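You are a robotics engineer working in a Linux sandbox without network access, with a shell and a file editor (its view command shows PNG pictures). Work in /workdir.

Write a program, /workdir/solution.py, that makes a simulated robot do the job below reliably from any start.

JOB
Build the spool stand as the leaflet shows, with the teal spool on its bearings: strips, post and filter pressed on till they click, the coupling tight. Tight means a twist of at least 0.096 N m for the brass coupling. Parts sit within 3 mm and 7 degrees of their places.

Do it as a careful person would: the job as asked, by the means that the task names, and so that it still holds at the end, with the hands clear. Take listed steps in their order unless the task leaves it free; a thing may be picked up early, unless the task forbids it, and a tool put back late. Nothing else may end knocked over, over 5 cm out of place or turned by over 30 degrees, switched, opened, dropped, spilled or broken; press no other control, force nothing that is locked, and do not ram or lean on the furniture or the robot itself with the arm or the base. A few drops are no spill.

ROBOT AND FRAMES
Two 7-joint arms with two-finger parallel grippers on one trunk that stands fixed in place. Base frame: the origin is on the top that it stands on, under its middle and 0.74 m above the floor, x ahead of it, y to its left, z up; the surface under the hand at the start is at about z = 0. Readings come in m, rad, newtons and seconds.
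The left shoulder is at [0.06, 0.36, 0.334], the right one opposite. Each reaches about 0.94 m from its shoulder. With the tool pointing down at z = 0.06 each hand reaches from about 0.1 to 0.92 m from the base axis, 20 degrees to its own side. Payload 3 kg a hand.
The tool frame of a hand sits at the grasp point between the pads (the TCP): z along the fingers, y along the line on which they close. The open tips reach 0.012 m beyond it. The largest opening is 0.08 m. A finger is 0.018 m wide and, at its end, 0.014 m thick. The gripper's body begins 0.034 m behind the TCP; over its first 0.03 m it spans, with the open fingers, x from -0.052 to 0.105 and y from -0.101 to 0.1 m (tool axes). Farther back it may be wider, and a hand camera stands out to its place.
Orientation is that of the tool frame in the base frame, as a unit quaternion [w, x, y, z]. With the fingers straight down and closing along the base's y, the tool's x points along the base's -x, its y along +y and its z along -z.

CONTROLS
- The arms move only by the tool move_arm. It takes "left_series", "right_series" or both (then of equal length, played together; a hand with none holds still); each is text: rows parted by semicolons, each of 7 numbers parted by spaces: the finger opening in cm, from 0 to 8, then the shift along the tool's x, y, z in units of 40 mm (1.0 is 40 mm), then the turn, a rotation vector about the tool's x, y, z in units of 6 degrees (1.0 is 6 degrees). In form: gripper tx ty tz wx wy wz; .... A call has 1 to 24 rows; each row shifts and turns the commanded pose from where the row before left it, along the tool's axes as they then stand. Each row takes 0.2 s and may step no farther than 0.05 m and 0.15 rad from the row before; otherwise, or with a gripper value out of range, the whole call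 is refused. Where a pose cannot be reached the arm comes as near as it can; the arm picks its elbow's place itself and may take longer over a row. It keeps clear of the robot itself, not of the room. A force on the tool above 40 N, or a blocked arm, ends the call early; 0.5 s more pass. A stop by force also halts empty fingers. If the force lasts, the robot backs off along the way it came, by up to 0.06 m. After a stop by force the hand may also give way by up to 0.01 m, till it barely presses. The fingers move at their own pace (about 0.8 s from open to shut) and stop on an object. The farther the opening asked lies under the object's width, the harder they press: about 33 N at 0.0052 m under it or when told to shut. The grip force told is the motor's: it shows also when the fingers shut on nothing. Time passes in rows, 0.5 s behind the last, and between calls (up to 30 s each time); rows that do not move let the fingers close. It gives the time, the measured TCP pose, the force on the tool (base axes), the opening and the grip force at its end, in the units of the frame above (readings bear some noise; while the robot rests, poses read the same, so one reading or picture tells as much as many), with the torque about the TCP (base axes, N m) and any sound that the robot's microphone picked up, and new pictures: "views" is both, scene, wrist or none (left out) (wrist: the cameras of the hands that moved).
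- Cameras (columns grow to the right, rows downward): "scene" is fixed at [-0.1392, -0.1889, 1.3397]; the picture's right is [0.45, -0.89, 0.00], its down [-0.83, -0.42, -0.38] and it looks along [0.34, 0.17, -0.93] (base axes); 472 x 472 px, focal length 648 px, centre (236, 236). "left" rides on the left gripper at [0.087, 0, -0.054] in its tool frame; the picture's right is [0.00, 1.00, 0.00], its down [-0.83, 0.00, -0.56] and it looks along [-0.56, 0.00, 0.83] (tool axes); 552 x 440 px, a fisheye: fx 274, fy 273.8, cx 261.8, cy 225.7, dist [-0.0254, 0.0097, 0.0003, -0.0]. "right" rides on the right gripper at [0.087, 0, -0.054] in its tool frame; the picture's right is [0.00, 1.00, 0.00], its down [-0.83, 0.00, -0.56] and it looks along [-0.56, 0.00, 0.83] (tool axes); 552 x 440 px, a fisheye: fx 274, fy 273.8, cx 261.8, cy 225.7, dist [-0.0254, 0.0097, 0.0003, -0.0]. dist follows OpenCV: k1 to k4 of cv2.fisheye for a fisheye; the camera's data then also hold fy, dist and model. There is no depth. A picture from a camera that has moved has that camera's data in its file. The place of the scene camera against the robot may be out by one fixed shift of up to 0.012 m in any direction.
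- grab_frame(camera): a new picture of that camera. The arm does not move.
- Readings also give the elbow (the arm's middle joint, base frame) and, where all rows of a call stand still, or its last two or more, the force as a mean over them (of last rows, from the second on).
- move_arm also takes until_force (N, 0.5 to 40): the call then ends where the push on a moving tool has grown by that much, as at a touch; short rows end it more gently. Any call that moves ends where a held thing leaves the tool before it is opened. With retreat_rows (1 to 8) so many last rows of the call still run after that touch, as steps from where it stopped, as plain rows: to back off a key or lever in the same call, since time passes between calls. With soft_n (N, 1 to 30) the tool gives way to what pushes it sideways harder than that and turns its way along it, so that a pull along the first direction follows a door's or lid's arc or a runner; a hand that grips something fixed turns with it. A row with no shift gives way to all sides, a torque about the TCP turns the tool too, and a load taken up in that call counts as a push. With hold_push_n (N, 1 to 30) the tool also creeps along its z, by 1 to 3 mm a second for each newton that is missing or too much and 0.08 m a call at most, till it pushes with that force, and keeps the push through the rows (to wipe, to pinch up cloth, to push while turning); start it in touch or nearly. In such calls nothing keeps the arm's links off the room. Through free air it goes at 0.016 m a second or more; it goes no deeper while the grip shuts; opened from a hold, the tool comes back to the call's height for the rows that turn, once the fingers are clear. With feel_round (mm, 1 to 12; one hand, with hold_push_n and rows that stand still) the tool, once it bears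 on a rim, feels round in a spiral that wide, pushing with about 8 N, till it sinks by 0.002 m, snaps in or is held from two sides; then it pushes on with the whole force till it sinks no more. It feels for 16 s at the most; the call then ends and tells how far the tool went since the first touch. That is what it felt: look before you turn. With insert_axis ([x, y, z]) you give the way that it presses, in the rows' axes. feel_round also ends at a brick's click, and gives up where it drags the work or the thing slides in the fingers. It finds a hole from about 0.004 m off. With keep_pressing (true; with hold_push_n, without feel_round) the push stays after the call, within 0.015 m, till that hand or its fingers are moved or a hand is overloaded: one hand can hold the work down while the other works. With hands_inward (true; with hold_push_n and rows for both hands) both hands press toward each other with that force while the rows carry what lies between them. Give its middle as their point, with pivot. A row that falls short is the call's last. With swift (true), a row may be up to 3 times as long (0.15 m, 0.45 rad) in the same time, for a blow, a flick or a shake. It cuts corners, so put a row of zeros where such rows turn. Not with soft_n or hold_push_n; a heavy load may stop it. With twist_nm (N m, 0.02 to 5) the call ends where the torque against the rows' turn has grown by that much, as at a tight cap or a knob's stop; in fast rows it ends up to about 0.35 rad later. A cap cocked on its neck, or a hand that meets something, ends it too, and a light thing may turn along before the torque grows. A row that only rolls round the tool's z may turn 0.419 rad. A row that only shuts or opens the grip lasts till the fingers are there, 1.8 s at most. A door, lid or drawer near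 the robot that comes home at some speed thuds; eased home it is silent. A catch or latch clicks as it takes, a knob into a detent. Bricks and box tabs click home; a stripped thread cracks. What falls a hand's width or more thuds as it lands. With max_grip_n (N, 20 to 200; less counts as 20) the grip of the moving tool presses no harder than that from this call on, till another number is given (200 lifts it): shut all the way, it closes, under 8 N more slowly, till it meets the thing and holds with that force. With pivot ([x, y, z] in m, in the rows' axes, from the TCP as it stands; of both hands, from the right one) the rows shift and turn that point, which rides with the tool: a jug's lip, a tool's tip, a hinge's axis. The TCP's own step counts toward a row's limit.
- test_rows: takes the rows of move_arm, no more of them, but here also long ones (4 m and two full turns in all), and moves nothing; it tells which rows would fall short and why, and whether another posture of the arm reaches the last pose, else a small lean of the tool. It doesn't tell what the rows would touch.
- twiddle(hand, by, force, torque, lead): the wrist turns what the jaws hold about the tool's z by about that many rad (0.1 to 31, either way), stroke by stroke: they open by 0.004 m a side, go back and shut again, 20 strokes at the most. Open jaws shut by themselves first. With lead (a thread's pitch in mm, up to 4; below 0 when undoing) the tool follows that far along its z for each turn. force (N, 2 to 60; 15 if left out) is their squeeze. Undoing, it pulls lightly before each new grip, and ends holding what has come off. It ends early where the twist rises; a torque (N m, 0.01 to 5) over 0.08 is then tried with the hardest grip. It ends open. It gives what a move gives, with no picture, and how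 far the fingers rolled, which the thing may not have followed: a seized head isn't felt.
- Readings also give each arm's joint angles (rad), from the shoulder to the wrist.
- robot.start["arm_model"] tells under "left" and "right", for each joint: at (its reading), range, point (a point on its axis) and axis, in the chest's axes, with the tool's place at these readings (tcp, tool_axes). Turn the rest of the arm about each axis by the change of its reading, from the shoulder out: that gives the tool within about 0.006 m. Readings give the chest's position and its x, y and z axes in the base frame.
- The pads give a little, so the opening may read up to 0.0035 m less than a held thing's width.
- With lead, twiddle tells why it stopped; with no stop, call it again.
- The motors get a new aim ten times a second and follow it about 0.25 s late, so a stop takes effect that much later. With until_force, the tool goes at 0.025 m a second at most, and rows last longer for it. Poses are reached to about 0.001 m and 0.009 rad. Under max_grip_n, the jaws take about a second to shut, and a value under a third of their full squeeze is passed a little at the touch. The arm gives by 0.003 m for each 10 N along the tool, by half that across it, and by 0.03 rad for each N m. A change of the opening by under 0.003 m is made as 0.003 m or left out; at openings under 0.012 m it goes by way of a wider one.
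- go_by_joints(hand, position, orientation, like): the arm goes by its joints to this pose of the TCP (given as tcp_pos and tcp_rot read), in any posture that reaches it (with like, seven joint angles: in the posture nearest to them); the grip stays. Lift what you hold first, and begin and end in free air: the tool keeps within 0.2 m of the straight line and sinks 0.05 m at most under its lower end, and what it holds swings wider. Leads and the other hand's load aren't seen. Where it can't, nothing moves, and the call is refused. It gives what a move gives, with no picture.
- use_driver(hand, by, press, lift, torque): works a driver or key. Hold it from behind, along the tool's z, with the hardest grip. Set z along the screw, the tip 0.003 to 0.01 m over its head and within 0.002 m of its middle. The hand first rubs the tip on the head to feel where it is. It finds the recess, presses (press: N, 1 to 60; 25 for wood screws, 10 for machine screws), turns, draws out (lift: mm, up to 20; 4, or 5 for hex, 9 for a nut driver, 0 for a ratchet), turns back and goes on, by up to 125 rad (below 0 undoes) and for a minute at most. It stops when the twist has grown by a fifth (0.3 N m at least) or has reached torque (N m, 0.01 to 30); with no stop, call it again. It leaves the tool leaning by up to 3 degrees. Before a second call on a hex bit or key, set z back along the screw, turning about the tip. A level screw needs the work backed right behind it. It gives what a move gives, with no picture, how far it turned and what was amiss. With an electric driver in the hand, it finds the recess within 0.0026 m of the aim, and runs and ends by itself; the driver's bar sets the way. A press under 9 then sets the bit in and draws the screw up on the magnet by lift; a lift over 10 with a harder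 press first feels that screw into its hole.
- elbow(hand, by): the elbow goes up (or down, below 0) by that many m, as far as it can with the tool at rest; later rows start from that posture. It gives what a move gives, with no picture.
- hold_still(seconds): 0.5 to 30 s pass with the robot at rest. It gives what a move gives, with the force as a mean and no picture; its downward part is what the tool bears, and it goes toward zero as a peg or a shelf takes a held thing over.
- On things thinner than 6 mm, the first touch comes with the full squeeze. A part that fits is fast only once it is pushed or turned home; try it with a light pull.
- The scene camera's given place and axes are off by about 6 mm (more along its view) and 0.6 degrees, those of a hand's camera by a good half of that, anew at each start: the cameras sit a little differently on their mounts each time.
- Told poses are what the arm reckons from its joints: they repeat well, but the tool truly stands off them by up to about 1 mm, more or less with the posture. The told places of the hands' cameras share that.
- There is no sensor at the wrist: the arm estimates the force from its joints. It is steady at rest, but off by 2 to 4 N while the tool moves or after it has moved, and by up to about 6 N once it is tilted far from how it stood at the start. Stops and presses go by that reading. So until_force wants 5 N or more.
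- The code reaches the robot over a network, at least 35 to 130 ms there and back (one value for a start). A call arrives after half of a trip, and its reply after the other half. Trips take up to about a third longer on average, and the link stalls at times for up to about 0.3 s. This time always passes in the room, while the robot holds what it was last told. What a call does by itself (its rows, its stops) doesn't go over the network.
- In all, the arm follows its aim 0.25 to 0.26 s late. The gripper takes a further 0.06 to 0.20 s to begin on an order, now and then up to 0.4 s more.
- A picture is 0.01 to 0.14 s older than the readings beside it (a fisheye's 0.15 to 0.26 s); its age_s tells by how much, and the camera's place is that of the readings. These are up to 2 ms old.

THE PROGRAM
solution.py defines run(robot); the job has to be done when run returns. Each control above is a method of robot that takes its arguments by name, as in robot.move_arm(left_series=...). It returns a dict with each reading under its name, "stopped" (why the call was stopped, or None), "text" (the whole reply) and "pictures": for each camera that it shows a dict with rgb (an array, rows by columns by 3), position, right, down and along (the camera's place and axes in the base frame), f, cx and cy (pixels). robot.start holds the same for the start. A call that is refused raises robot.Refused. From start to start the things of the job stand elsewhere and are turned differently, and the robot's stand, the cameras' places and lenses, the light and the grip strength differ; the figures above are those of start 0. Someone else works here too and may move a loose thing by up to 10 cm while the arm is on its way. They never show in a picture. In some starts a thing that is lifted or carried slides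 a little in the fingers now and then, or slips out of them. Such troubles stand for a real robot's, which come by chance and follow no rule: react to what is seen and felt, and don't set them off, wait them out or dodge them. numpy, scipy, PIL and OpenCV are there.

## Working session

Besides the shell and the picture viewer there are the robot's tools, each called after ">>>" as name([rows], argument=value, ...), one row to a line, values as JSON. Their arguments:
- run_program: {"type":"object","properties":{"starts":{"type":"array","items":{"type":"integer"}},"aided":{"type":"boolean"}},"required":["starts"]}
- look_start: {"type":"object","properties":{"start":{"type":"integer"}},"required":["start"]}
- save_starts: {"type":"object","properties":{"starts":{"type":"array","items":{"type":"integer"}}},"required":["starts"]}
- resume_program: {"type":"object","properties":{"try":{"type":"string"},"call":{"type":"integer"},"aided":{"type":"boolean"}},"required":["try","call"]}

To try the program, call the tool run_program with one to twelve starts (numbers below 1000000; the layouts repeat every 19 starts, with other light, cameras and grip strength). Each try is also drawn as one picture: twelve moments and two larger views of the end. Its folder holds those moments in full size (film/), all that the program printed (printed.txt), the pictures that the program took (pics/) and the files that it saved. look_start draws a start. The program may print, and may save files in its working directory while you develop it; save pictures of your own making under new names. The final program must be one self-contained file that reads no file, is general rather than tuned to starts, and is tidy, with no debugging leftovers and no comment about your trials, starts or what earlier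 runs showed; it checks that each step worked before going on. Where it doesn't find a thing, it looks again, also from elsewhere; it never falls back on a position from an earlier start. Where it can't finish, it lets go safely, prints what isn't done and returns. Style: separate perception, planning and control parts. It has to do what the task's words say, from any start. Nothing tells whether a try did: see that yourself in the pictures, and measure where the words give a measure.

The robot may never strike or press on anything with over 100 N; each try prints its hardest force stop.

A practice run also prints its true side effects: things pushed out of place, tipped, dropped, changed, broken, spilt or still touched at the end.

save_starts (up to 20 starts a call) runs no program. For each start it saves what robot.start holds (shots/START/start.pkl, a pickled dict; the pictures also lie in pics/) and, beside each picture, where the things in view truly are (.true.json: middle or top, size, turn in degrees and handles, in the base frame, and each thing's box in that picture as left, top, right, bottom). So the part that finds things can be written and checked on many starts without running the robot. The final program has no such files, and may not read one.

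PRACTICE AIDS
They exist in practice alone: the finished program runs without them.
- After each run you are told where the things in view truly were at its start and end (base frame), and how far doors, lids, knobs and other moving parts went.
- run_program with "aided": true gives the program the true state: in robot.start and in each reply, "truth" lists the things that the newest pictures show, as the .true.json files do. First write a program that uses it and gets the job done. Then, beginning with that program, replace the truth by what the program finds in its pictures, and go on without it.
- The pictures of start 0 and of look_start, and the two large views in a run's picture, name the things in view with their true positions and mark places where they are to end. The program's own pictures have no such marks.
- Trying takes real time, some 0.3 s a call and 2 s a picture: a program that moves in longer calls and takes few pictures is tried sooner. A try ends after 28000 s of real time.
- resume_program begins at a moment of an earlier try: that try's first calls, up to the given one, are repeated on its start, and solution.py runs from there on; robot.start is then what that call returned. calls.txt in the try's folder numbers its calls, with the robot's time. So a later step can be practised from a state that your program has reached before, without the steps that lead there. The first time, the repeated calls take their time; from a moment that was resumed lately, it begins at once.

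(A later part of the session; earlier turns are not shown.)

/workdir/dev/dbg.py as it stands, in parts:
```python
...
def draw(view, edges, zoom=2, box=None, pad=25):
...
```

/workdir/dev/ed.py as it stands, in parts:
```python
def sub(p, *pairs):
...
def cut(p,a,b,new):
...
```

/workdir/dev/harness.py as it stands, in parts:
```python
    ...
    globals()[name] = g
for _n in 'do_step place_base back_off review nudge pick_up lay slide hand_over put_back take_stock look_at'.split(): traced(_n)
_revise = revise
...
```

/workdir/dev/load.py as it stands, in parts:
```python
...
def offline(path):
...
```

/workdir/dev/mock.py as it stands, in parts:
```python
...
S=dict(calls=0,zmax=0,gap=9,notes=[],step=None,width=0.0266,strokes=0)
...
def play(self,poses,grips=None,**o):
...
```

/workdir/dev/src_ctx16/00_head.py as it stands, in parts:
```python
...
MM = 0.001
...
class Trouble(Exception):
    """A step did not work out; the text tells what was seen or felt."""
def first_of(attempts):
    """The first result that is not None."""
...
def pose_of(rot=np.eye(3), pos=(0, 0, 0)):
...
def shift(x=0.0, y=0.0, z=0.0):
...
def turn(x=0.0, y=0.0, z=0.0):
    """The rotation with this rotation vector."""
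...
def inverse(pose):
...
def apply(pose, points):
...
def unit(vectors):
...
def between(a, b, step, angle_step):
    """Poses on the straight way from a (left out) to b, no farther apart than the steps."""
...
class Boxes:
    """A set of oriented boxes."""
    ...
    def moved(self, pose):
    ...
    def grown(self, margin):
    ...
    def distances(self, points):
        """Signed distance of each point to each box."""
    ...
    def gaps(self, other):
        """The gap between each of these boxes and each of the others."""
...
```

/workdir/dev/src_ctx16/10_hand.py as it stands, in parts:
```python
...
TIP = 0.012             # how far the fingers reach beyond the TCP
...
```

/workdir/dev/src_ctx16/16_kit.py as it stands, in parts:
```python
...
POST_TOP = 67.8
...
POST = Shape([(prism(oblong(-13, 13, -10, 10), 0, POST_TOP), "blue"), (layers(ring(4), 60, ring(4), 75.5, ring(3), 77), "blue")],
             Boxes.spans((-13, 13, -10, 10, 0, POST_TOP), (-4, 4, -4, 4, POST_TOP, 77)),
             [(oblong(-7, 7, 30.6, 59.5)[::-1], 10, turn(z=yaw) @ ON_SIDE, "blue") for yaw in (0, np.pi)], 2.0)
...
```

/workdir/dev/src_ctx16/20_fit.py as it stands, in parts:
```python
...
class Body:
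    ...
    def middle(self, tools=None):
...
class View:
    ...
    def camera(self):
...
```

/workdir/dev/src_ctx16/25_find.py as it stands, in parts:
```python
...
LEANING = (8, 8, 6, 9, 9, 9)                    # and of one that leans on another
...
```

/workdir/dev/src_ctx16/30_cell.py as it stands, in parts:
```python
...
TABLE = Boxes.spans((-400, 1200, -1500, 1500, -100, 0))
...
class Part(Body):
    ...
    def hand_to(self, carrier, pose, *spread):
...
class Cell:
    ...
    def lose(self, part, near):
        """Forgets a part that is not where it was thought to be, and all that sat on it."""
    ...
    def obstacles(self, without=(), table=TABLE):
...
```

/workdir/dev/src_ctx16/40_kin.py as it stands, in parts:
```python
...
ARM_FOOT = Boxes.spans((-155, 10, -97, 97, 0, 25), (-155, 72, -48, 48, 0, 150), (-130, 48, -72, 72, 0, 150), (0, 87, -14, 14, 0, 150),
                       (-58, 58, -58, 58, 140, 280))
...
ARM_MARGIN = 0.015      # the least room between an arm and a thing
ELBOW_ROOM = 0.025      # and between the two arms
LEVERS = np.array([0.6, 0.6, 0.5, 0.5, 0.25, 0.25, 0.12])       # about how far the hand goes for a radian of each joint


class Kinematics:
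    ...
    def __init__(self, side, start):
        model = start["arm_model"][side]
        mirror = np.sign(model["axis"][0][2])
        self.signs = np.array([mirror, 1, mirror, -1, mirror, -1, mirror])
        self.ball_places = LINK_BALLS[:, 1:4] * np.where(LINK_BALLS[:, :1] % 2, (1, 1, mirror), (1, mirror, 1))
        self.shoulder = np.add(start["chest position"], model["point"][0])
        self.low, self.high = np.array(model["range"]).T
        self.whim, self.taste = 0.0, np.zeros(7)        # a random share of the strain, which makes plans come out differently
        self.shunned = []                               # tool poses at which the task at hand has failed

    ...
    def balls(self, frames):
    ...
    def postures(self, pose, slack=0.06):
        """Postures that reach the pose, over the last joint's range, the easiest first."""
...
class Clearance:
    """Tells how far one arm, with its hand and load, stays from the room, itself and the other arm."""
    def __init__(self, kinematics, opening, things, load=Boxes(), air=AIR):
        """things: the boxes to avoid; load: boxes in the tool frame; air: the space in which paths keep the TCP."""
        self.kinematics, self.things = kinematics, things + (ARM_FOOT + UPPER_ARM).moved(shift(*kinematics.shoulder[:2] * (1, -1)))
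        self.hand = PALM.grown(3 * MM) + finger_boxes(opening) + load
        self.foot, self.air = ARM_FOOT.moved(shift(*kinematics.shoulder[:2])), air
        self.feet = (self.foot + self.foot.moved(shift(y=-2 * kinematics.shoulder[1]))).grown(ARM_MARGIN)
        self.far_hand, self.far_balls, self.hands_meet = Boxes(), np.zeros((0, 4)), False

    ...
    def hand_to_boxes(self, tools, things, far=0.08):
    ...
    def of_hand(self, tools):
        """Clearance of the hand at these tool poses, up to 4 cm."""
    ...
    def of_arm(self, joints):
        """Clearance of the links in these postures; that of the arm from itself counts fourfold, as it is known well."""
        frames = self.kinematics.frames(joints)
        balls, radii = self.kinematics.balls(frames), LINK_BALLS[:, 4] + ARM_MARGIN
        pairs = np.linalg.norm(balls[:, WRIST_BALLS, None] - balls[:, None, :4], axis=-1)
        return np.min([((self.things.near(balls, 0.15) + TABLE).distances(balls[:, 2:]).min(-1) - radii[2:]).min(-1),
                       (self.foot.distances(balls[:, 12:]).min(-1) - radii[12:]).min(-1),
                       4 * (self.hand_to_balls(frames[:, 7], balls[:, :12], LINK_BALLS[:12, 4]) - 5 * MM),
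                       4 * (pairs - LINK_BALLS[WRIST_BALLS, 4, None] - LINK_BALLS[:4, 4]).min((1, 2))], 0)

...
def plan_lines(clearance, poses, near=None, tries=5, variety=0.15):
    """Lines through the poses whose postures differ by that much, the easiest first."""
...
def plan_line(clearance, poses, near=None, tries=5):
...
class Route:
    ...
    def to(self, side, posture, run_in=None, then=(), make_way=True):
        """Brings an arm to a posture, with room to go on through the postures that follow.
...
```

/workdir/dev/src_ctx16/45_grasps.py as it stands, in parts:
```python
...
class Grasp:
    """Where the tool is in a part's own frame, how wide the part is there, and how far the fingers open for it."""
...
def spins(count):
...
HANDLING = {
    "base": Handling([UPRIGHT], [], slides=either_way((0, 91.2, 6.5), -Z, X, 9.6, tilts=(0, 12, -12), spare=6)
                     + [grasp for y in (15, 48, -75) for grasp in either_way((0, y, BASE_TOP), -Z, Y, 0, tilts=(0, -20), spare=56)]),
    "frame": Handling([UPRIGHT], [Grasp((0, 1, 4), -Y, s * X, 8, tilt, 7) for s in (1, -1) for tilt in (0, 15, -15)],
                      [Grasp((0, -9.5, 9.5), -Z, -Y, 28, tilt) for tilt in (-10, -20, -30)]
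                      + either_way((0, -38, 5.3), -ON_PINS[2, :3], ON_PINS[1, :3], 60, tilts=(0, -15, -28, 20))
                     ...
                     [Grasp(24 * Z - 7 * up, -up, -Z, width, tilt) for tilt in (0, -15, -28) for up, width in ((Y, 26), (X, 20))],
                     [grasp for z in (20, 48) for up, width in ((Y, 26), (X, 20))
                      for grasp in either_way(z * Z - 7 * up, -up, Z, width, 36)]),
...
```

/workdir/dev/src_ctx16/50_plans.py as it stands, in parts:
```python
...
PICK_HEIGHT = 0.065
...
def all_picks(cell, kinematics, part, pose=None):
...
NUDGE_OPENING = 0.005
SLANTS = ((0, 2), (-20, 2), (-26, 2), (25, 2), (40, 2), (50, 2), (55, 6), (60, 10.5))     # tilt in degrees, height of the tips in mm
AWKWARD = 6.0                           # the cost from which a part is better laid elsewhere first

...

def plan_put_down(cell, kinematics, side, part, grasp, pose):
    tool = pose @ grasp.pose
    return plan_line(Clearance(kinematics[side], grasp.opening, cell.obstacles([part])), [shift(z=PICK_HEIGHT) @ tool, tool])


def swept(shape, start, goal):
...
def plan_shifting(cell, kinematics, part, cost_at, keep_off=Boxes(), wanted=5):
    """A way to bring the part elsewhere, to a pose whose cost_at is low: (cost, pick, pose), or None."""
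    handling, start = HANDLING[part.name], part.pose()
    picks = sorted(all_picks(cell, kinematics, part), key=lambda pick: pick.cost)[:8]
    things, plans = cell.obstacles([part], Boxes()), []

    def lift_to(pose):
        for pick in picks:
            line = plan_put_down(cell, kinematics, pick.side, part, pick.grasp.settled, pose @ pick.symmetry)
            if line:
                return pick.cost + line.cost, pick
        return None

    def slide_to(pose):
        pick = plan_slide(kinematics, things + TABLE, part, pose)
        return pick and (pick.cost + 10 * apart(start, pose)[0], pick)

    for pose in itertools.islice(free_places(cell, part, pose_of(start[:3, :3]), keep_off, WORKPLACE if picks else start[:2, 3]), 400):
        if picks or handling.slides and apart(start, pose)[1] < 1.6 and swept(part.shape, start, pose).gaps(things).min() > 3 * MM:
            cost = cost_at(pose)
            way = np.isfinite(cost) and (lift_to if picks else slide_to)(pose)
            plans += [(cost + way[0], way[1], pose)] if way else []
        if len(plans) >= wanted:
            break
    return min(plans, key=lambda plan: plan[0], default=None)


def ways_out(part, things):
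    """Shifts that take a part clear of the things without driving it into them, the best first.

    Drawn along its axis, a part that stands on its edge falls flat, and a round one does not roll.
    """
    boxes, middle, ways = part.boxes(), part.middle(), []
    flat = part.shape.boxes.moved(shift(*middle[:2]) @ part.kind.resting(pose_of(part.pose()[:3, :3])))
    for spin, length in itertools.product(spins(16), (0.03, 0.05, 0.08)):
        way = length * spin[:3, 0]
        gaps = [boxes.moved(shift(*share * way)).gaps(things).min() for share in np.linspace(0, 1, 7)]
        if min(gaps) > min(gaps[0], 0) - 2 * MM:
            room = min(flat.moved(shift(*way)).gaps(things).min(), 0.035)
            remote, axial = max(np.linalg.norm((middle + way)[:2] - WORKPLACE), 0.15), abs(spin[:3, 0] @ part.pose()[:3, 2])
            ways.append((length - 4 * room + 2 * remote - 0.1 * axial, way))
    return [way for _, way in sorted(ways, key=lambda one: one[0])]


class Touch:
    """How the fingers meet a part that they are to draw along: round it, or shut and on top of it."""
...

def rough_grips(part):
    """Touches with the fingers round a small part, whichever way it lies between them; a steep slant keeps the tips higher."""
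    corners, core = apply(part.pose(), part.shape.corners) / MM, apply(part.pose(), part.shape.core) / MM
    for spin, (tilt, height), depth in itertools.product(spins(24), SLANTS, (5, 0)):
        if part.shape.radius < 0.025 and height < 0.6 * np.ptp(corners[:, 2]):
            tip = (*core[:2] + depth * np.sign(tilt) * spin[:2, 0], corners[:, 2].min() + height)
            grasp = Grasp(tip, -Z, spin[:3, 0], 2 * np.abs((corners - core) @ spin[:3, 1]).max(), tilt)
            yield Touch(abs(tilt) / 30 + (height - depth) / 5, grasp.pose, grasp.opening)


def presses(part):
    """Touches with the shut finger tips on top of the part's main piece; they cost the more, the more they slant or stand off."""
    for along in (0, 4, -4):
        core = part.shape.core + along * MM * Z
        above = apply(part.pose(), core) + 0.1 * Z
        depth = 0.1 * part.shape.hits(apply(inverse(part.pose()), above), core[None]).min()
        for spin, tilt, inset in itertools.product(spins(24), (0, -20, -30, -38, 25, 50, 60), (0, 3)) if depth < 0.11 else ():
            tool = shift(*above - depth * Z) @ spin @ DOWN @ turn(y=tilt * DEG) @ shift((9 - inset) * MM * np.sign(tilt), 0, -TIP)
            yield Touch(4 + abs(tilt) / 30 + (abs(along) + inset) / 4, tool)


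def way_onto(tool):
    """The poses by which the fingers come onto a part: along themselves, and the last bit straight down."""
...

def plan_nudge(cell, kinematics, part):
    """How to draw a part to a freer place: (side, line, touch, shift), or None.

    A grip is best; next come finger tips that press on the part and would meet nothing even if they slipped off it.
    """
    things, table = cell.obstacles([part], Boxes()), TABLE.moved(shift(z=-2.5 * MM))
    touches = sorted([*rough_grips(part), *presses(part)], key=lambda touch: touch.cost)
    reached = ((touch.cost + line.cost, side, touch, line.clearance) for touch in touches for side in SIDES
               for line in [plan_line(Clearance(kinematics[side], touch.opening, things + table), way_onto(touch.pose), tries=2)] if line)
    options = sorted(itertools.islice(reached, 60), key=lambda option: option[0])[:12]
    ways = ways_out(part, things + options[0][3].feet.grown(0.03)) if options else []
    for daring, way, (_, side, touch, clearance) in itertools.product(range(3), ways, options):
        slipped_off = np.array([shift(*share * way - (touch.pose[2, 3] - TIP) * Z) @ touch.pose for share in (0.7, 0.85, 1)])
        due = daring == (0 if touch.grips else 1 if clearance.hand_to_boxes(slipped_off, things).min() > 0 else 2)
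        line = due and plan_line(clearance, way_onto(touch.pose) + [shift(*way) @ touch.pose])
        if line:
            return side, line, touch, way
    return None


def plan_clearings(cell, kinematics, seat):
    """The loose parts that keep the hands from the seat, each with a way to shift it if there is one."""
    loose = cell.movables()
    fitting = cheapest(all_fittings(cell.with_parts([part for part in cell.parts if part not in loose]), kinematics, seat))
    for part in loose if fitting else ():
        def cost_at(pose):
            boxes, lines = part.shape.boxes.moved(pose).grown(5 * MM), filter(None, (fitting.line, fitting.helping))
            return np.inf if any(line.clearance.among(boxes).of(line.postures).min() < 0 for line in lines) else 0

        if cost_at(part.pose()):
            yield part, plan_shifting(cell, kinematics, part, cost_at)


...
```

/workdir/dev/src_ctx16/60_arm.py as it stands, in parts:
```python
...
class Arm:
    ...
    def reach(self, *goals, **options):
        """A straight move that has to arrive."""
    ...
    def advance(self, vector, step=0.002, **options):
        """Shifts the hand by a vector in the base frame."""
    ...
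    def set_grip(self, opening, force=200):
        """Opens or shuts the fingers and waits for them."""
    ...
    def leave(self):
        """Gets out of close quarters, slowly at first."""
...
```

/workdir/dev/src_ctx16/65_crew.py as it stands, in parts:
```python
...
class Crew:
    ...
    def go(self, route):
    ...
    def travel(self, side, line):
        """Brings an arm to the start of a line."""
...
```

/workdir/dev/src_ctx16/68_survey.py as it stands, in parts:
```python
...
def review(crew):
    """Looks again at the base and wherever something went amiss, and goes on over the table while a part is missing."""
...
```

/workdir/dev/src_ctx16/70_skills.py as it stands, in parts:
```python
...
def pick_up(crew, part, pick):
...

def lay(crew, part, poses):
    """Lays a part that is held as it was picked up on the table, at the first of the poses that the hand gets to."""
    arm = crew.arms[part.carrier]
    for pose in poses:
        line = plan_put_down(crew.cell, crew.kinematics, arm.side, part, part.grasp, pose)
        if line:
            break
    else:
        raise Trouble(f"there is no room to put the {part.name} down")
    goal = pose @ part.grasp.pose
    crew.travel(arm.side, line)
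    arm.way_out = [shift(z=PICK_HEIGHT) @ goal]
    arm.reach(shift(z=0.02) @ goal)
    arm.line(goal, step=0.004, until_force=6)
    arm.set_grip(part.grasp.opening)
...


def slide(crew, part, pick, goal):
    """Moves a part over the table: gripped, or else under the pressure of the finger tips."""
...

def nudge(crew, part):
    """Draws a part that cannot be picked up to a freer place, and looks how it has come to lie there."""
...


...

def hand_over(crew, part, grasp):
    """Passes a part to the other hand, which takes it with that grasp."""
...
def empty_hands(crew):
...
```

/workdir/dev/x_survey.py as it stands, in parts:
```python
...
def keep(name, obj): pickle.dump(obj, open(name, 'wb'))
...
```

```bash
cd /workdir; cat > /tmp/e.py <<'E'
exec(open('dev/ed.py').read())
sub('40_kin.py',
"""        self.low, self.high = np.array(model["range"]).T
""","""        self.foot = ARM_FOOT.moved(shift(*self.shoulder[:2]))
        self.feet = self.foot + self.foot.moved(shift(y=-2 * self.shoulder[1]))
        self.low, self.high = np.array(model["range"]).T
""",
"""        self.foot, self.air = ARM_FOOT.moved(shift(*kinematics.shoulder[:2])), air
        self.feet = (self.foot + self.foot.moved(shift(y=-2 * kinematics.shoulder[1]))).grown(ARM_MARGIN)
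""","""        self.feet, self.air = kinematics.feet.grown(ARM_MARGIN), air
""",
"(self.foot.distances(balls[:, 12:])","(self.kinematics.foot.distances(balls[:, 12:])")
sub('45_grasps.py',"for z in (20, 48) for up","for z in (20, 56) for up")
sub('50_plans.py',
"""SLANTS = ((0, 2), (-20, 2), (-26, 2), (25, 2), (40, 2), (50, 2), (55, 6), (60, 10.5))     # tilt in degrees, height of the tips in mm
""","""SMALL = 0.025                           # the radius up to which a part counts as small
""",
"""def plan_put_down(cell, kinematics, side, part, grasp, pose):
    tool = pose @ grasp.pose
    return plan_line(Clearance(kinematics[side], grasp.opening, cell.obstacles([part])), [shift(z=PICK_HEIGHT) @ tool, tool])
""","""def plan_put_downs(cell, kinematics, side, part, grasp, pose, near):
    \"\"\"Up to two lines on which a hand that is near these joints can lay the part at the pose.\"\"\"
    tool, clearance = pose @ grasp.pose, Clearance(kinematics[side], grasp.opening, cell.obstacles([part]))
    return itertools.islice(plan_lines(clearance, [shift(z=PICK_HEIGHT) @ tool, tool], near, variety=0.4), 2)
""",
'''to a pose whose cost_at is low: (cost, pick, pose), or None."""''','''to a pose whose cost_at is low: (cost, pick, such poses with the best first), or None."""''',
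"""            line = plan_put_down(cell, kinematics, pick.side, part, pick.grasp.settled, pose @ pick.symmetry)
            if line:
                return pick.cost + line.cost, pick
""","""            for line in plan_put_downs(cell, kinematics, pick.side, part, pick.grasp.settled, pose @ pick.symmetry, pick.line.first):
                return pick.cost + line.cost, pick
""",
"""    return min(plans, key=lambda plan: plan[0], default=None)


def ways_out(part, things):""","""    plans.sort(key=lambda plan: plan[0])
    return (*plans[0][:2], [pose for *_, pose in plans]) if plans else None


def ways_out(part, things, lengths):""",
"itertools.product(spins(16), (0.03, 0.05, 0.08))","itertools.product(spins(16), lengths)")
cut('50_plans.py','def rough_grips(part):','def presses(part):','''def rough_grips(part):
    """Touches with the fingers round a small part, whichever way it lies between them."""
    corners, core = apply(part.pose(), part.shape.corners) / MM, apply(part.pose(), part.shape.core) / MM
    for spin, tilt, depth in itertools.product(spins(24), (0, -20, -26, 25, 40, 50), (5, 0)) if part.shape.radius < SMALL else ():
        tip = (*core[:2] + depth * np.sign(tilt) * spin[:2, 0], corners[:, 2].min() + 2)
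        grasp = Grasp(tip, -Z, spin[:3, 0], 2 * np.abs((corners - core) @ spin[:3, 1]).max(), tilt)
        yield Touch(abs(tilt) / 30 - depth / 5, grasp.pose, grasp.opening)


''')
sub('50_plans.py',"Touch(4 + abs(tilt) / 30","Touch(abs(tilt) / 30")
cut('50_plans.py','def plan_nudge(','def plan_clearings(','''def plan_draw(cell, kinematics, part, touches, lengths):
    """How to draw a part to a freer place with one of the touches: (side, line, touch, shift), or None.

    Finger tips that only press should meet nothing even if they slip off the part.
    """
    things, feet = cell.obstacles([part], Boxes()), kinematics["left"].feet
    barred = things + TABLE.moved(shift(z=-2.5 * MM)) + feet.grown(FOOT_MARGIN)
    reached = ((touch.cost + line.cost, side, touch, line.clearance) for touch in sorted(touches, key=lambda touch: touch.cost)
               for side in SIDES for line in [plan_line(Clearance(kinematics[side], touch.opening, barred), way_onto(touch.pose), tries=2)] if line)
    options = sorted(itertools.islice(reached, 60), key=lambda option: option[0])[:12]
    for careful, way, (_, side, touch, clearance) in itertools.product((True, False), ways_out(part, things + feet.grown(0.045), lengths), options):
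        slipped_off = np.array([shift(*share * way - (touch.pose[2, 3] - TIP) * Z) @ touch.pose for share in (0.7, 0.85, 1)])
        due = careful == (touch.grips or clearance.hand_to_boxes(slipped_off, things).min() > 0)
        line = due and plan_line(clearance, way_onto(touch.pose) + [shift(*way) @ touch.pose])
        if line:
            return side, line, touch, way
    return None


def rake_pose(post, part, way, hand, overlap):
    """The pose of the post just over the table, with its flank across the way behind the part and its foot overlapping that much."""
    ahead, core = unit(way), apply(part.pose(), part.shape.core)
    along, lying = hand * np.cross(Z, ahead), post.pose()
    turned = turn(z=np.arctan2(along[1], along[0]) - np.arctan2(lying[1, 2], lying[0, 2])) @ pose_of(lying[:3, :3])
    behind = ((apply(part.pose(), part.shape.corners) - core) @ ahead).min() - (apply(turned, POST.corners) @ ahead).max() - 3 * MM
    return shift(*(core + behind * ahead - overlap * along)[:2], lying[2, 3] + 3 * MM) @ turned


def plan_rake(cell, kinematics, part):
    """How to push a small part out with the post, where no finger gets at it: (post, pick, line, its pose, shift), or None."""
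    post, feet = first_of(cell.lying("post")), kinematics["left"].feet
    if not post or abs(post.pose()[2, 2]) > 0.1 or part.shape.radius > SMALL:
        return None
    picks = sorted((pick for pick in all_picks(cell, kinematics, post) if pick.grasp is pick.grasp.settled), key=lambda pick: pick.cost)
    ways = ways_out(part, cell.obstacles([part], feet.grown(0.045)), (0.05, 0.08, 0.12))
    barred, plans = cell.obstacles([post], TABLE + feet.grown(FOOT_MARGIN)), []
    for overlap, way, hand in itertools.product((0.016, 0.01), ways, (1, -1)):
        pose = rake_pose(post, part, way, hand, overlap)
        if swept(POST, pose, shift(*way) @ pose).gaps(cell.obstacles([part, post], feet)).min() < 4 * MM:
            continue
        for pick in picks:
            tool = pose @ pick.symmetry @ pick.grasp.pose
            poses = [shift(*0.03 * pose[:2, 2], PICK_HEIGHT) @ tool, shift(z=0.03) @ tool, tool, shift(*way) @ tool]
            line = plan_line(Clearance(kinematics[pick.side], pick.grasp.width, barred), poses, pick.line.first, 2)
            plans += [(pick.cost + line.cost, post, pick, line, pose @ pick.symmetry, way)] if line else []
        if len(plans) >= 6:
            break
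    return min(plans, key=lambda plan: plan[0])[1:] if plans else None


''')
sub('40_kin.py',"""ELBOW_ROOM = 0.025      # and between the two arms
""","""ELBOW_ROOM = 0.025      # and between the two arms
FOOT_MARGIN = 0.021     # from this far off an arm's foot, the robot is sure to let a hand pass
""")
cut('70_skills.py','def lay(crew','    arm.way_out = [shift(z=PICK_HEIGHT) @ goal]','''def lay(crew, part, poses):
    """Lays a part that is held as it was picked up on the table, at the first of the poses that the hand gets to."""
    arm = crew.arms[part.carrier]
    lines = ((pose, line) for pose in poses for line in plan_put_downs(crew.cell, crew.kinematics, arm.side, part, part.grasp, pose, arm.joints))
    for pose, line in itertools.islice(lines, 8):
        route = crew.route().to(arm.side, line.first, then=line.postures)
        if route:
            break
    else:
        raise Trouble(f"there is no way to put the {part.name} down")
    goal = pose @ part.grasp.pose
    crew.go(route)
''')
cut('70_skills.py','def nudge(crew','def hand_over(','''def draw(crew, side, line, touch, way):
    """Draws what is between or under the finger tips along the way."""
    arm = crew.arms[side]
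    arm.set_grip(touch.opening)
    crew.travel(side, line)
    arm.way_out = [arm.aim]
    arm.reach(way_onto(touch.pose)[1])
    if touch.grips:
        arm.reach(touch.pose, step=0.003, until_force=8)
        arm.set_grip(0, 20)
        arm.advance(way, step=0.004)
        arm.set_grip(touch.opening)
    else:
        arm.line(shift(z=-0.01) @ touch.pose, step=0.003, until_force=6)
        poses = [arm.aim] * 4 + between(arm.aim, shift(*way) @ arm.aim, 0.004, 1)
        arm.play(poses, hold_push_n=7, insert_axis=(-touch.pose[2, :3]).tolist())
    arm.way_out = way_onto(arm.aim)[1::-1]
    arm.leave()


def rake(crew, post, pick, line, pose, way):
    """Picks up the post and pushes it from that pose along the way."""
    pick_up(crew, post, pick)
    arm, tool = crew.arms[pick.side], pose @ inverse(post.place.pose)
    crew.travel(pick.side, line)
    arm.way_out = [shift(z=0.03) @ tool, arm.aim]
    arm.reach(arm.way_out[0])
    arm.reach(tool, step=0.004, until_force=8)
    arm.advance(way, step=0.005, until_force=10)
    arm.way_out = [shift(z=PICK_HEIGHT) @ arm.aim]
    arm.leave()


def nudge(crew, part):
    """Brings a part that cannot be picked up to a freer place, and looks how it has come to lie there."""
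    cell, kinematics, start = crew.cell, crew.kinematics, part.middle()
    means = [(draw, lambda: plan_draw(cell, kinematics, part, rough_grips(part), (0.03, 0.05, 0.08))),
             (rake, lambda: plan_rake(cell, kinematics, part))][::(-1) ** crew.troubles]
    for act, planner in means + [(draw, lambda: plan_draw(cell, kinematics, part, presses(part), (0.03, 0.05, 0.07)))]:
        plan = planner()
        if plan:
            break
    else:
        raise Trouble(f"no hand can get at the {part.name}")
    cell.hints = [start]
    act(crew, *plan)
    part.hand_to(None, shift(*plan[-1]) @ part.pose(), *LEANING)
    empty_hands(crew)
    cell.lose(part, part.middle())
    review(crew)
    if any(np.linalg.norm(other.middle() - start) < 8 * MM for other in cell.lying(part.name)):
        raise Trouble(f"the {part.name} has not come along")


def move_aside(crew, part, shifting):
    """Brings a part elsewhere as planned; without a plan, nudges it."""
    if not shifting:
        return nudge(crew, part)
    _, pick, poses = shifting
    if pick.grasp in HANDLING[part.name].slides:
        return slide(crew, part, pick, poses[0])
    pick_up(crew, part, pick)
    lay(crew, part, [pose @ pick.symmetry for pose in poses])


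''')
E
python3 /tmp/e.py; sed -n 19,33p dev/src/30_cell.py; sed -n 60,88p dev/src/30_cell.py; sed -n 1,50p dev/src/68_survey.py; sed -n 44,62p dev/mock.py; grep -n "LEANING\|LYING =" dev/src/25_find.py dev/src/20_fit.py | head
```

```text
class Part(Body):
    """A body of the kit; while a hand holds it, with its grasp, and with the pick and the pose that it was taken from."""

    def __init__(self, kind, pose, leans=False):
        self.kind, self.name, self.grasp, self.origin = kind, kind.name, None, None
        self.spread = LEANING if leans else LYING       # of its place while it lies about
        super().__init__(kind.shape, pose, self.spread)

    def hand_to(self, carrier, pose, *spread):
        self.carrier, self.place = carrier, Guess(pose, spread)

    def boxes(self):
        return self.shape.boxes.moved(self.pose())


    def movables(self):
        """The parts that may be moved out of the way."""
        return [part for part in self.lying() if part not in self.stands]

    def enter(self, kind, pose, leans=False):
        part = Part(kind, pose, leans)
        self.parts.append(part)
        if kind.name == "spool" or kind.name == "bearing" and abs(pose[2, 3] - kind.rests[0][2, 3]) < 1.6 * MM and not leans:
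            self.stands[part] = STANDS[kind.name].moved(pose)
        return part

    def seat(self, part, seat, spin=UPRIGHT):
        pivot = FRAME_FOOT * (part.name == "frame")
        part.carrier, part.place = seat.carrier, Guess(seat.pose @ spin, PLAY.get(part.name, (0, 0)), pivot)
        self.fitted[seat.step] = part

    def lose(self, part, near):
        """Forgets a part that is not where it was thought to be, and all that sat on it."""
        for other in [other for other in self.parts if other.carrier is part]:
            self.lose(other, near)
        self.parts.remove(part)
        if not part.origin:
            self.stands.pop(part, None)
        self.fitted = {step: other for step, other in self.fitted.items() if other is not part}
        self.done &= set(self.fitted)
        self.hints.append(np.array([near[0], near[1], 0]))

    def next_step(self):
        return next((step for step in STEPS if step not in self.done), None)
# ======================================================================================
# Control: looking round
# ======================================================================================

def survey(crew):
    """Pictures of the whole table from above, two with each hand; after a trouble, from other places."""
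    def overhead(side, y):
        x, z, tilt = (0.4, 0.32, 30 * DEG) + crew.rng.uniform(-1, 1, 3) * (0.04, 0.025, 6 * DEG) * min(crew.troubles, 1)
        crew.arms[side].reach(shift(x, y, z) @ DOWN @ turn(y=tilt), step=0.04)
        return crew.look(side)[0]

    left, right = max(0.33, crew.arms["left"].pose[1, 3]), crew.arms["right"].pose[1, 3]
    views = [overhead("right", right - 0.03), overhead("left", max(left - 0.22, right + 0.27)), overhead("left", left)]
    return views + [overhead("right", min(right + 0.18, left - 0.3))]


def look_from_round(crew, side, target, distances, rounds):
    """Views of the target by one hand, one for each round's slants, from directions that differ."""
    views = []
    for slants in rounds:
        def penalty(tool):
            return 8 * tool[2, 3] + sum(3 * max(0, 1.6 - apart(tool, view.tools[side].pose)[1]) for view in views)

        if crew.go_and_look(side, target, distances, slants, penalty):
            views += crew.look(side)
    return views


def calibrate(crew, views):
    """Finds how each camera sits on its hand, by looking at the base from several sides; gives all views."""
    cell = crew.cell
    for side in SIDES:
        views = views + look_from_round(crew, side, cell.base.middle(), (0.15, 0.2, 0.27), ((5, 20), (35, 45), (25, 40)))
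    fit(views, [cell.base], cell.parts, (20, 14, 8, 4))
    if agreement(fit(views, cell.lying("base", "frame", "strip"), cell.parts), cell.base) < 0.7:
        raise Trouble("the pictures of the base do not agree")
    for lens in crew.lenses.values():
        lens.prior, lens.spread = lens.pose, lens.spread * 1e-4
    return views


def take_stock(crew):
    """Finds the room's walls and the parts of the kit."""
    first = crew.look(*SIDES)
    views = survey(crew)
    furnish(crew.cell, views, first)
    for name in ("frame", "strip"):
        find_loose(crew.cell, KINDS[name], views)
    views = calibrate(crew, views)
    for name in ("post", "bearing", "filter", "coupling"):
def watch(self):
    _watch(self)
    if len(self.cameras)<2: S['notes'].append('nowatch '+self.seat.name[:2])
Job.bring=watch
_slide=slide
def slide(crew,part,pick,goal): S['notes'].append(f"slide-{part.name}{'' if pick.grasp.width else '-press%.0f'%(pick.grasp.pose[1,3]/MM)}"); _slide(crew,part,pick,goal)
def nudge(crew,part):
    t=time.time(); plan=plan_nudge(crew.cell,crew.kinematics,part)
    if not plan: raise Trouble('no nudge')
    side,line,touch,way=plan; S['notes'].append(f'nudge-{part.name} {way.round(2)} {time.time()-t:.0f}s'); crew.arms[side].set_grip(NUDGE_OPENING); crew.travel(side,line); part.hand_to(None,shift(*way)@part.pose(),*LYING)
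_lay=lay
def lay(crew,part,poses): S['notes'].append(f'lay-{part.name[:2]}'+'!'*(S['step'] is None)); _lay(crew,part,poses)
_do=do_step
def do_step(crew,step): S['step']=step; _do(crew,step)
import os
if os.environ.get('V'):
    def tr(cls,name):
        f=getattr(cls,name) if cls else globals()[name]
        def g(*a,**k):
dev/src/25_find.py:5:LYING = (6, 6, 0.5, 0.1, 0.1, 8)                # the spread of a thing on the table
dev/src/25_find.py:8:LEANING = (8, 8, 6, 9, 9, 9)                    # and of one that leans on another
dev/src/25_find.py:86:            edges = fit(cameras, [body.doubt(*LEANING) if leaning else body], known, (14, 10, 7) * leaning + (4, 2.5, 2))
```

```bash
cd /workdir; sed -n 50,86p dev/src/68_survey.py; python3 - <<'E'
import re
s=open('/workdir/dev/mock.py').read()
i=s.index('def nudge(crew,part):'); j=s.index('_lay=lay')
s=s[:i]+'''_nudge=nudge
def nudge(crew,part):
    t=time.time(); cell=crew.cell; keep=(cell.lose,globals()['review']); cell.lose=lambda *a:None; globals()['review']=lambda c:None
    try: _nudge(crew,part)
    finally: del cell.lose; globals()['review']=keep[1]
    S['notes'].append(f'nudge-{part.name} {part.middle().round(3)} {time.time()-t:.0f}s')
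def draw(crew,side,line,touch,way): S['notes'].append(f'draw{touch.grips}'); crew.arms[side].set_grip(touch.opening); crew.travel(side,line)
_rake=rake
def rake(crew,*a): S['notes'].append('rake'); _rake(crew,*a)
'''+s[j:]
open('/workdir/dev/mock.py','w').write(s)
s=open('/workdir/dev/harness.py').read()
s=s.replace("review nudge pick_up","review nudge rake pick_up"); open('/workdir/dev/harness.py','w').write(s)
E
grep -n "^def draw\|draw(" dev/dbg.py dev/harness.py dev/vis.py dev/mock.py dev/fits.py dev/x_drop.py | cut -c1-160; sed -n 85,112p dev/harness.py | cut -c1-240
```

```text
    for name in ("post", "bearing", "filter", "coupling"):
        find_loose(crew.cell, KINDS[name], views)
    if crew.cell.missing():
        review(crew)


def start_over(crew):
    for side in SIDES:
        crew.go(crew.route().to(side, crew.homes[side]))
    crew.forget()


def look_at(crew, place):
    """Views of a place on the table from several sides, by an empty hand if one gets there."""
    cell = crew.cell
    distances = (0.33, 0.38) if KINDS["spool"] in cell.missing() else (0.18, 0.23, 0.28, 0.34)
    rounds = [(5, 20, 35)] + ([(45, 35)] * 3 if KINDS["bearing"] in cell.missing() else [(25, 40)] * 2)     # a bearing may be on its rim
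    for side in sorted(SIDES, key=lambda side: (bool(cell.held_by(side)), -place[1] * crew.kinematics[side].shoulder[1])):
        views = look_from_round(crew, side, place, distances, rounds)
        if views:
            break
    return views


def review(crew):
    """Looks again at the base and wherever something went amiss, and goes on over the table while a part is missing."""
    cell, seen = crew.cell, []
    cell.hints.insert(0, cell.base.middle())
    rows = np.arange(cell.left_edge - 0.14, cell.open_air[0, 1] - 0.25, -0.22)
    grid = sorted((np.array([x, y, 0]) for x in (0.4, 0.17, 0.62) for y in rows), key=lambda spot: -np.linalg.norm(spot - cell.hints[-1]))
    while cell.hints or grid and cell.missing():
        place = (cell.hints or grid).pop()
        if all(np.linalg.norm((place - other)[:2]) > 0.07 for other in seen):
            seen.append(place)
            revise(cell, look_at(crew, place), place)


dev/dbg.py:3:def draw(view, edges, zoom=2, box=None, pad=25):
dev/harness.py:77:            try: save_im('fits/' + v.tag, draw(v, edges, 560))
dev/mock.py:56:def draw(crew,side,line,touch,way): S['notes'].append(f'draw{touch.grips}'); crew.arms[side].set_grip(touch.opening); crew.travel(side,line)
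    _Crew(self, robot); CREW[0] = self
Crew.__init__ = _cinit

NAMES = dict(base='stand base', frame='side frame', bearing='ball bearing', strip='cover strip', post='guide post', coupling='brass coupling', filter='dust filter', spool='teal')
_sight = Crew.sight
def _sighted(self, sides, parts, trusted):
    V = _sight(self, sides, parts, trusted); T = self.link.readings.get('truth'); out = []
    for p in parts if T else ():
        m = p.middle(V[0].tools); c = [np.array(t['centre']) for t in T if NAMES[p.name] in t['name']]
        if c: out.append(f"{p.name}{np.round((m - min(c, key=lambda x: np.linalg.norm(x - m))) / MM, 1)}")
    if out: log('   err', *out)
    return V
Crew.sight = _sighted
def traced(name):
    f = globals()[name]
    def g(*a, **k):
        log('>>', name, *[getattr(x, 'step', None) or getattr(x, 'name', None) or (x if isinstance(x, (tuple, str)) else '') or (f"{x.side} tilt{x.grasp.tilt} c{x.cost:.1f}" if isinstance(x, Pick) else f"tilt{x.tilt} {np.round(x.pose[:3, 3]
        if name == 'back_off' and TROUBLES[0] >= MAX_TROUBLES and len(CREW[0].cell.done) < 12: raise SystemError('early stop')
        if name in ('do_step', 'place_base', 'back_off'): checkpoint(CREW[0], f'{CALLS[0]:04d}')
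        try: return f(*a, **k)
        except Trouble as t:
            if not getattr(t, 'told', 0): t.told = 1; TROUBLES[0] += 1; log('TROUBLE', t, '@', '<'.join(f'{x.name}:{x.lineno}' for x in traceback.extract_tb(t.__traceback__)[::-1] if x.name not in ('g', '_logged', '_sighted')))
            raise
    globals()[name] = g
for _n in 'do_step place_base back_off review nudge rake pick_up lay slide hand_over put_back take_stock look_at'.split(): traced(_n)
_revise = revise
def revise(cell, views, place):
    if views: dump_views('rev_' + views[-1].tag, views, CREW[0])
```

```bash
cd /workdir; export OMP_NUM_THREADS=1 OPENBLAS_NUM_THREADS=1; cat > /tmp/e.py <<'E'
exec(open('dev/ed.py').read())
sub('50_plans.py',"def plan_draw(","def plan_pull(","How to draw a part to a freer place with one","How to pull a part to a freer place with one")
sub('70_skills.py',"def draw(crew","def pull(crew","(draw, lambda: plan_draw(","(pull, lambda: plan_pull(","Draws what is between","Pulls what is between",
"""    arm = crew.arms[side]
    arm.set_grip(touch.opening)
""","""    arm, crew.cell.hints = crew.arms[side], [touch.pose[:3, 3]]
    arm.set_grip(touch.opening)
""",
"""    crew.travel(pick.side, line)
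    arm.way_out = [shift(z=0.03) @ tool, arm.aim]
""","""    crew.travel(pick.side, line)
    arm.way_out, crew.cell.hints = [shift(z=0.03) @ tool, arm.aim], [pose[:3, 3]]
""",
"""    cell.hints = [start]
    act(crew, *plan)
""","""    act(crew, *plan)
""",
"""    empty_hands(crew)
    cell.lose(part, part.middle())
""","""    empty_hands(crew)
    cell.hints = [start]
    cell.lose(part, part.middle())
""")
E
python3 /tmp/e.py; sed -i 's/^def draw(crew,side,line,touch,way): S\[.notes.\].append(f.draw/def pull(crew,side,line,touch,way): S["notes"].append(f'"'"'pull/' dev/mock.py; grep -n "def pull" dev/mock.py
cat > /tmp/tn.py <<'E'
exec(open('dev/load.py').read())
for ck in sys.argv[1:]:
    crew=offline(f'runs/{ck}.pkl'); cell=crew.cell; k=crew.kinematics
    part=cell.lying('coupling')[0]
    print(ck,part.middle(),part.pose()[:3,2],'picks',len(list(all_picks(cell,k,part))))
    t=time.time(); p=plan_pull(cell,k,part,rough_grips(part),(0.03,0.05,0.08))
    print('  grip', p and (p[0],round(p[1].cost,1),round(p[2].cost,2),round(p[2].opening,3),p[2].pose[:3,2].round(2),p[3]),f'{time.time()-t:.1f}s')
    t=time.time(); p=plan_rake(cell,k,part)
    if p:
        post,pick,line,pose,way=p; T=pose@pick.grasp.pose
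        print('  rake',pick.side,pick.grasp.tilt,pick.grasp.pose[:3,3],round(pick.cost,1),round(line.cost,1),'foot at',pose[:3,3],'axis',pose[:3,2],'way',way,'tool',T[:3,3],T[:3,2],f'{time.time()-t:.1f}s')
    else: print('  no rake',f'{time.time()-t:.1f}s')
E
(python3 /tmp/tn.py 080_start28/ck_0047 080_start28/ck_0103 080_start28/ck_0129 > /tmp/o1 2>&1 & python3 /tmp/tn.py 080_start74/ck_0046 080_start74/ck_0105 080_start55/ck_0093 080_start74/ck_0419 > /tmp/o2 2>&1; wait); cat /tmp/o1 /tmp/o2
```

```text
56:def pull(crew,side,line,touch,way): S["notes"].append(f'pull{touch.grips}'); crew.arms[side].set_grip(touch.opening); crew.travel(side,line)
080_start28/ck_0047 [0.173 0.366 0.009] [ 0.614  0.79  -0.   ] picks 0
  grip None 0.5s
  no rake 2.2s
080_start28/ck_0103 [0.173 0.366 0.009] [ 0.614  0.79  -0.   ] picks 0
  grip None 0.5s
  no rake 2.4s
080_start28/ck_0129 [0.16  0.362 0.009] [ 0.998 -0.056  0.   ] picks 0
  grip None 0.5s
  no rake 1.9s
080_start74/ck_0046 [0.175 0.301 0.009] [-0.721 -0.693 -0.   ] picks 0
  grip None 0.5s
  no rake 1.0s
080_start74/ck_0105 [0.175 0.301 0.009] [-0.721 -0.693 -0.   ] picks 0
  grip None 0.5s
  no rake 1.0s
080_start55/ck_0093 [0.175 0.301 0.009] [-0.718 -0.696 -0.   ] picks 0
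  grip None 0.5s
  no rake 0.9s
080_start74/ck_0419 [0.177 0.301 0.009] [-0.717 -0.697 -0.   ] picks 0
  grip None 0.5s
  no rake 1.0s
```

```bash
cd /workdir; export OMP_NUM_THREADS=1 OPENBLAS_NUM_THREADS=1; cat > /tmp/tn4.py <<'E'
exec(open('dev/load.py').read())
for ck in sys.argv[1:]:
    crew=offline(f'runs/{ck}.pkl'); cell=crew.cell; k=kinematics=crew.kinematics
    part=cell.lying('coupling')[0]
    post, feet = first_of(cell.lying("post")), kinematics["left"].feet
    picks = sorted((pick for pick in all_picks(cell, kinematics, post) if pick.grasp is pick.grasp.settled), key=lambda pick: pick.cost)
    print(ck,post.pose()[:3,3],post.pose()[:3,2]); print([(p.side[0],p.grasp.tilt,round(p.grasp.pose[2,3]/MM),int(p.grasp.camera[2]),round(p.cost,1)) for p in picks])
    ways = ways_out(part, cell.obstacles([part], feet.grown(0.045)), (0.05, 0.08, 0.12)); print(len(ways))
    barred, plans = cell.obstacles([post], TABLE + feet.grown(FOOT_MARGIN)), []
    for overlap, way, hand in itertools.product((0.016, 0.01), ways, (1, -1)):
        pose = rake_pose(post, part, way, hand, overlap)
        g=swept(POST, pose, shift(*way) @ pose).gaps(cell.obstacles([part, post], feet)).min()
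        if g<0.002: continue
        out=[]
        for pick in picks:
            tool = pose @ pick.symmetry @ pick.grasp.pose
            poses = [shift(*0.03 * pose[:2, 2], PICK_HEIGHT) @ tool, shift(z=0.03) @ tool, tool, shift(*way) @ tool]
            c=Clearance(kinematics[pick.side], pick.grasp.width, barred)
            h=c.of_hand(np.array(poses)).min()
            if h>-0.004: out.append((pick.side[0],pick.grasp.tilt,round(pick.grasp.pose[2,3]/MM),round(h/MM),len(k[pick.side].postures(tool))))
        print('  ',overlap,way[:2],pose[:2,2],round(g/MM),out)
E
python3 /tmp/tn4.py 080_start28/ck_0103 080_start74/ck_0105 | cut -c1-400
```

```text
080_start28/ck_0103 [0.318 0.316 0.01 ] [-0.999  0.035  0.   ]
[('r', -15, 21, -1, np.float64(0.1)), ('r', 20, 16, 1, np.float64(0.1)), ('r', -20, 16, -1, np.float64(0.1)), ('r', 20, 52, 1, np.float64(0.2)), ('r', -20, 52, -1, np.float64(0.2)), ('r', -28, 14, -1, np.float64(0.3)), ('r', -28, 18, -1, np.float64(0.3)), ('r', -28, 50, -1, np.float64(0.4)), ('l', -28, 14, -1, np.float64(0.4)), ('l', -28, 18, -1, np.float64(0.4)), ('l', 20, 16, 1, np.float64(0.6))
27
   0.016 [-0.   -0.12] [1. 0.] 7 []
   0.016 [-0.   -0.08] [1. 0.] 7 []
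   0.016 [-0.   -0.05] [1. 0.] 7 []
   0.016 [0.   0.05] [1. 0.] 7 []
   0.016 [0.   0.08] [1. 0.] 7 []
   0.016 [0.   0.12] [1. 0.] 7 []
   0.01 [ 0.046 -0.111] [0.924 0.383] 6 []
   0.01 [-0.   -0.12] [1. 0.] 13 []
   0.01 [ 0.031 -0.074] [0.924 0.383] 6 []
   0.01 [-0.   -0.08] [1. 0.] 13 []
   0.01 [ 0.019 -0.046] [0.924 0.383] 6 []
   0.01 [-0.   -0.05] [1. 0.] 13 []
   0.01 [0.031 0.074] [ 0.924 -0.383] 5 []
   0.01 [0.046 0.111] [ 0.924 -0.383] 5 []
   0.01 [0.019 0.046] [ 0.924 -0.383] 5 []
   0.01 [0.   0.05] [1. 0.] 13 []
   0.01 [0.   0.08] [1. 0.] 13 []
   0.01 [0.   0.12] [1. 0.] 13 []
080_start74/ck_0105 [0.538 0.651 0.01 ] [-0.223  0.975 -0.   ]
[('l', 0, 56, 1, np.float64(0.0)), ('l', -20, 24, 1, np.float64(0.1)), ('l', 20, 60, -1, np.float64(0.1)), ('l', -20, 60, 1, np.float64(0.1)), ('l', 0, 20, 1, np.float64(0.1)), ('l', -28, 26, 1, np.float64(0.3)), ('l', -28, 62, 1, np.float64(0.3)), ('l', 20, 52, 1, np.float64(0.6)), ('l', 40, 28, -1, np.float64(0.9))]
19
   0.016 [ 0.046 -0.019] [0.383 0.924] 10 []
   0.016 [ 0.046 -0.019] [-0.383 -0.924] 17 []
   0.016 [0.05 0.  ] [ 0. -1.] 9 []
   0.016 [ 0.035 -0.035] [-0.707 -0.707] 11 []
   0.01 [ 0.046 -0.019] [0.383 0.924] 10 []
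   0.01 [ 0.046 -0.019] [-0.383 -0.924] 18 []
   0.01 [0.05 0.  ] [ 0. -1.] 4 [('l', -28, 62, -2, 49)]
   0.01 [ 0.035 -0.035] [-0.707 -0.707] 11 []
```

```bash
cd /workdir; export OMP_NUM_THREADS=1 OPENBLAS_NUM_THREADS=1; cat > /tmp/e.py <<'E'
exec(open('dev/ed.py').read())
sub('50_plans.py',
"""SMALL = 0.025                           # the radius up to which a part counts as small
""","""SMALL = 0.025                           # the radius up to which a part counts as small
SLANTS = ((0, 0), (-20, 5), (-20, 0), (-26, 5), (-26, 0), (25, 5), (25, 0), (40, 5), (50, 5))       # tilts in degrees, with depths in mm

# The parts that serve as rakes, each with the places where its flank ends (in mm) and the directions in which it runs from there.
RAKES = {"post": ((0 * Z, Z), (POST_TOP * Z, -Z)), "strip": ((-48 * X, X), (48 * X, -X))}
""",
"for spin, tilt, depth in itertools.product(spins(24), (0, -20, -26, 25, 40, 50), (5, 0)) if","for spin, (tilt, depth) in itertools.product(spins(24), SLANTS) if")
cut('50_plans.py','def rake_pose(','def plan_clearings(','''def rake_poses(rake, part, way, overlap):
    """Poses just over the table in which the rake's flank stands across the way behind the part, and ends that far past its core."""
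    ahead, lying, core = unit(way), rake.pose(), apply(part.pose(), part.shape.core)
    for (end, flank), along in itertools.product(RAKES[rake.name], (np.cross(Z, ahead), np.cross(ahead, Z))):
        x, y, z = lying[:3, :3] @ flank
        turned = turn(z=np.arctan2(along[1], along[0]) - np.arctan2(y, x)) @ shift(*-apply(lying, end * MM)) @ lying
        corners = apply(turned, rake.shape.corners)
        behind = ((apply(part.pose(), part.shape.corners) - core) @ ahead).min() - (corners @ ahead).max() - 3 * MM
        if abs(z) < 0.05:
            yield shift(*(core + behind * ahead - overlap * along)[:2], 3 * MM - corners[:, 2].min()) @ turned


def plan_raking(cell, kinematics, part):
    """How to push a small part out with a long one, where no finger gets at it: (rake, pick, line, pose, shift), or None."""
    feet, plans = kinematics["left"].feet, []
    rakes = cell.lying(*RAKES) if part.shape.radius < SMALL else []
    picks = {rake: [pick for pick in all_picks(cell, kinematics, rake) if pick.grasp is pick.grasp.settled] for rake in rakes}
    ways = ways_out(part, cell.obstacles([part], feet.grown(0.045)), (0.03, 0.05, 0.08, 0.12))
    for overlap, way, rake in itertools.product((0.016, 0.01, 0.005), ways, rakes):
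        things, barred = cell.obstacles([part, rake], feet), cell.obstacles([rake], TABLE + feet.grown(FOOT_MARGIN))
        for pose in rake_poses(rake, part, way, overlap):
            for pick in picks[rake] if swept(rake.shape, pose, shift(*way) @ pose).gaps(things).min() > 4 * MM else ():
                tool = pose @ pick.symmetry @ pick.grasp.pose
                poses = [shift(*0.03 * unit(tool[:2, 3] - part.middle()[:2]), PICK_HEIGHT) @ tool, shift(z=0.03) @ tool, tool, shift(*way) @ tool]
                line = plan_line(Clearance(kinematics[pick.side], pick.grasp.width, barred), poses, pick.line.first, 2)
                plans += [(pick.cost + line.cost, rake, pick, line, pose @ pick.symmetry, way)] if line else []
        if len(plans) >= 6:
            break
    return min(plans, key=lambda plan: plan[0])[1:] if plans else None


''')
cut('70_skills.py','def rake(crew','    crew.travel(pick.side, line)\n    arm.way_out, crew','''def rake_out(crew, rake, pick, line, pose, way):
    """Picks up the rake and pushes it from that pose along the way."""
    pick_up(crew, rake, pick)
    arm, tool = crew.arms[pick.side], pose @ inverse(rake.place.pose)
''')
sub('70_skills.py',"(rake, lambda: plan_rake(cell","(rake_out, lambda: plan_raking(cell")
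E
python3 /tmp/e.py; sed -i 's/^_rake=rake$/_rake=rake_out/; s/^def rake(crew,\*a)/def rake_out(crew,*a)/' dev/mock.py; sed -i 's/review nudge rake pick_up/review nudge rake_out pick_up/' dev/harness.py; sed -i 's/plan_rake(/plan_raking(/; s/print(.  rake.,pick.side/print("  rake",post.name,pick.side/' /tmp/tn.py
(python3 /tmp/tn.py 080_start28/ck_0047 080_start28/ck_0103 080_start28/ck_0129 > /tmp/o1 2>&1 & python3 /tmp/tn.py 080_start74/ck_0046 080_start74/ck_0105 080_start55/ck_0093 080_start74/ck_0419 > /tmp/o2 2>&1; wait); cat /tmp/o1 /tmp/o2
```

```text
080_start28/ck_0047 [0.173 0.366 0.009] [ 0.614  0.79  -0.   ] picks 0
  grip None 0.4s
  rake post left 40 [0.    0.008 0.012] 0.8 0.6 foot at [0.233 0.393 0.013] axis [-1.  0.  0.] way [-0.   -0.08  0.  ] tool [0.22  0.393 0.021] [-0.643 -0.    -0.766] 4.7s
080_start28/ck_0103 [0.173 0.366 0.009] [ 0.614  0.79  -0.   ] picks 0
  grip None 0.4s
  rake post left 40 [0.    0.008 0.012] 0.8 0.6 foot at [0.233 0.393 0.013] axis [-1.  0.  0.] way [-0.   -0.08  0.  ] tool [0.22  0.393 0.021] [-0.643 -0.    -0.766] 4.6s
080_start28/ck_0129 [0.16  0.362 0.009] [ 0.998 -0.056  0.   ] picks 0
  grip None 0.4s
  no rake 3.5s
080_start74/ck_0046 [0.175 0.301 0.009] [-0.721 -0.693 -0.   ] picks 0
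  grip None 0.4s
  no rake 3.6s
080_start74/ck_0105 [0.175 0.301 0.009] [-0.721 -0.693 -0.   ] picks 0
  grip None 0.4s
  no rake 3.8s
080_start55/ck_0093 [0.175 0.301 0.009] [-0.718 -0.696 -0.   ] picks 0
  grip None 0.4s
  no rake 3.5s
080_start74/ck_0419 [0.177 0.301 0.009] [-0.717 -0.697 -0.   ] picks 0
  grip None 0.5s
  no rake 4.2s
```

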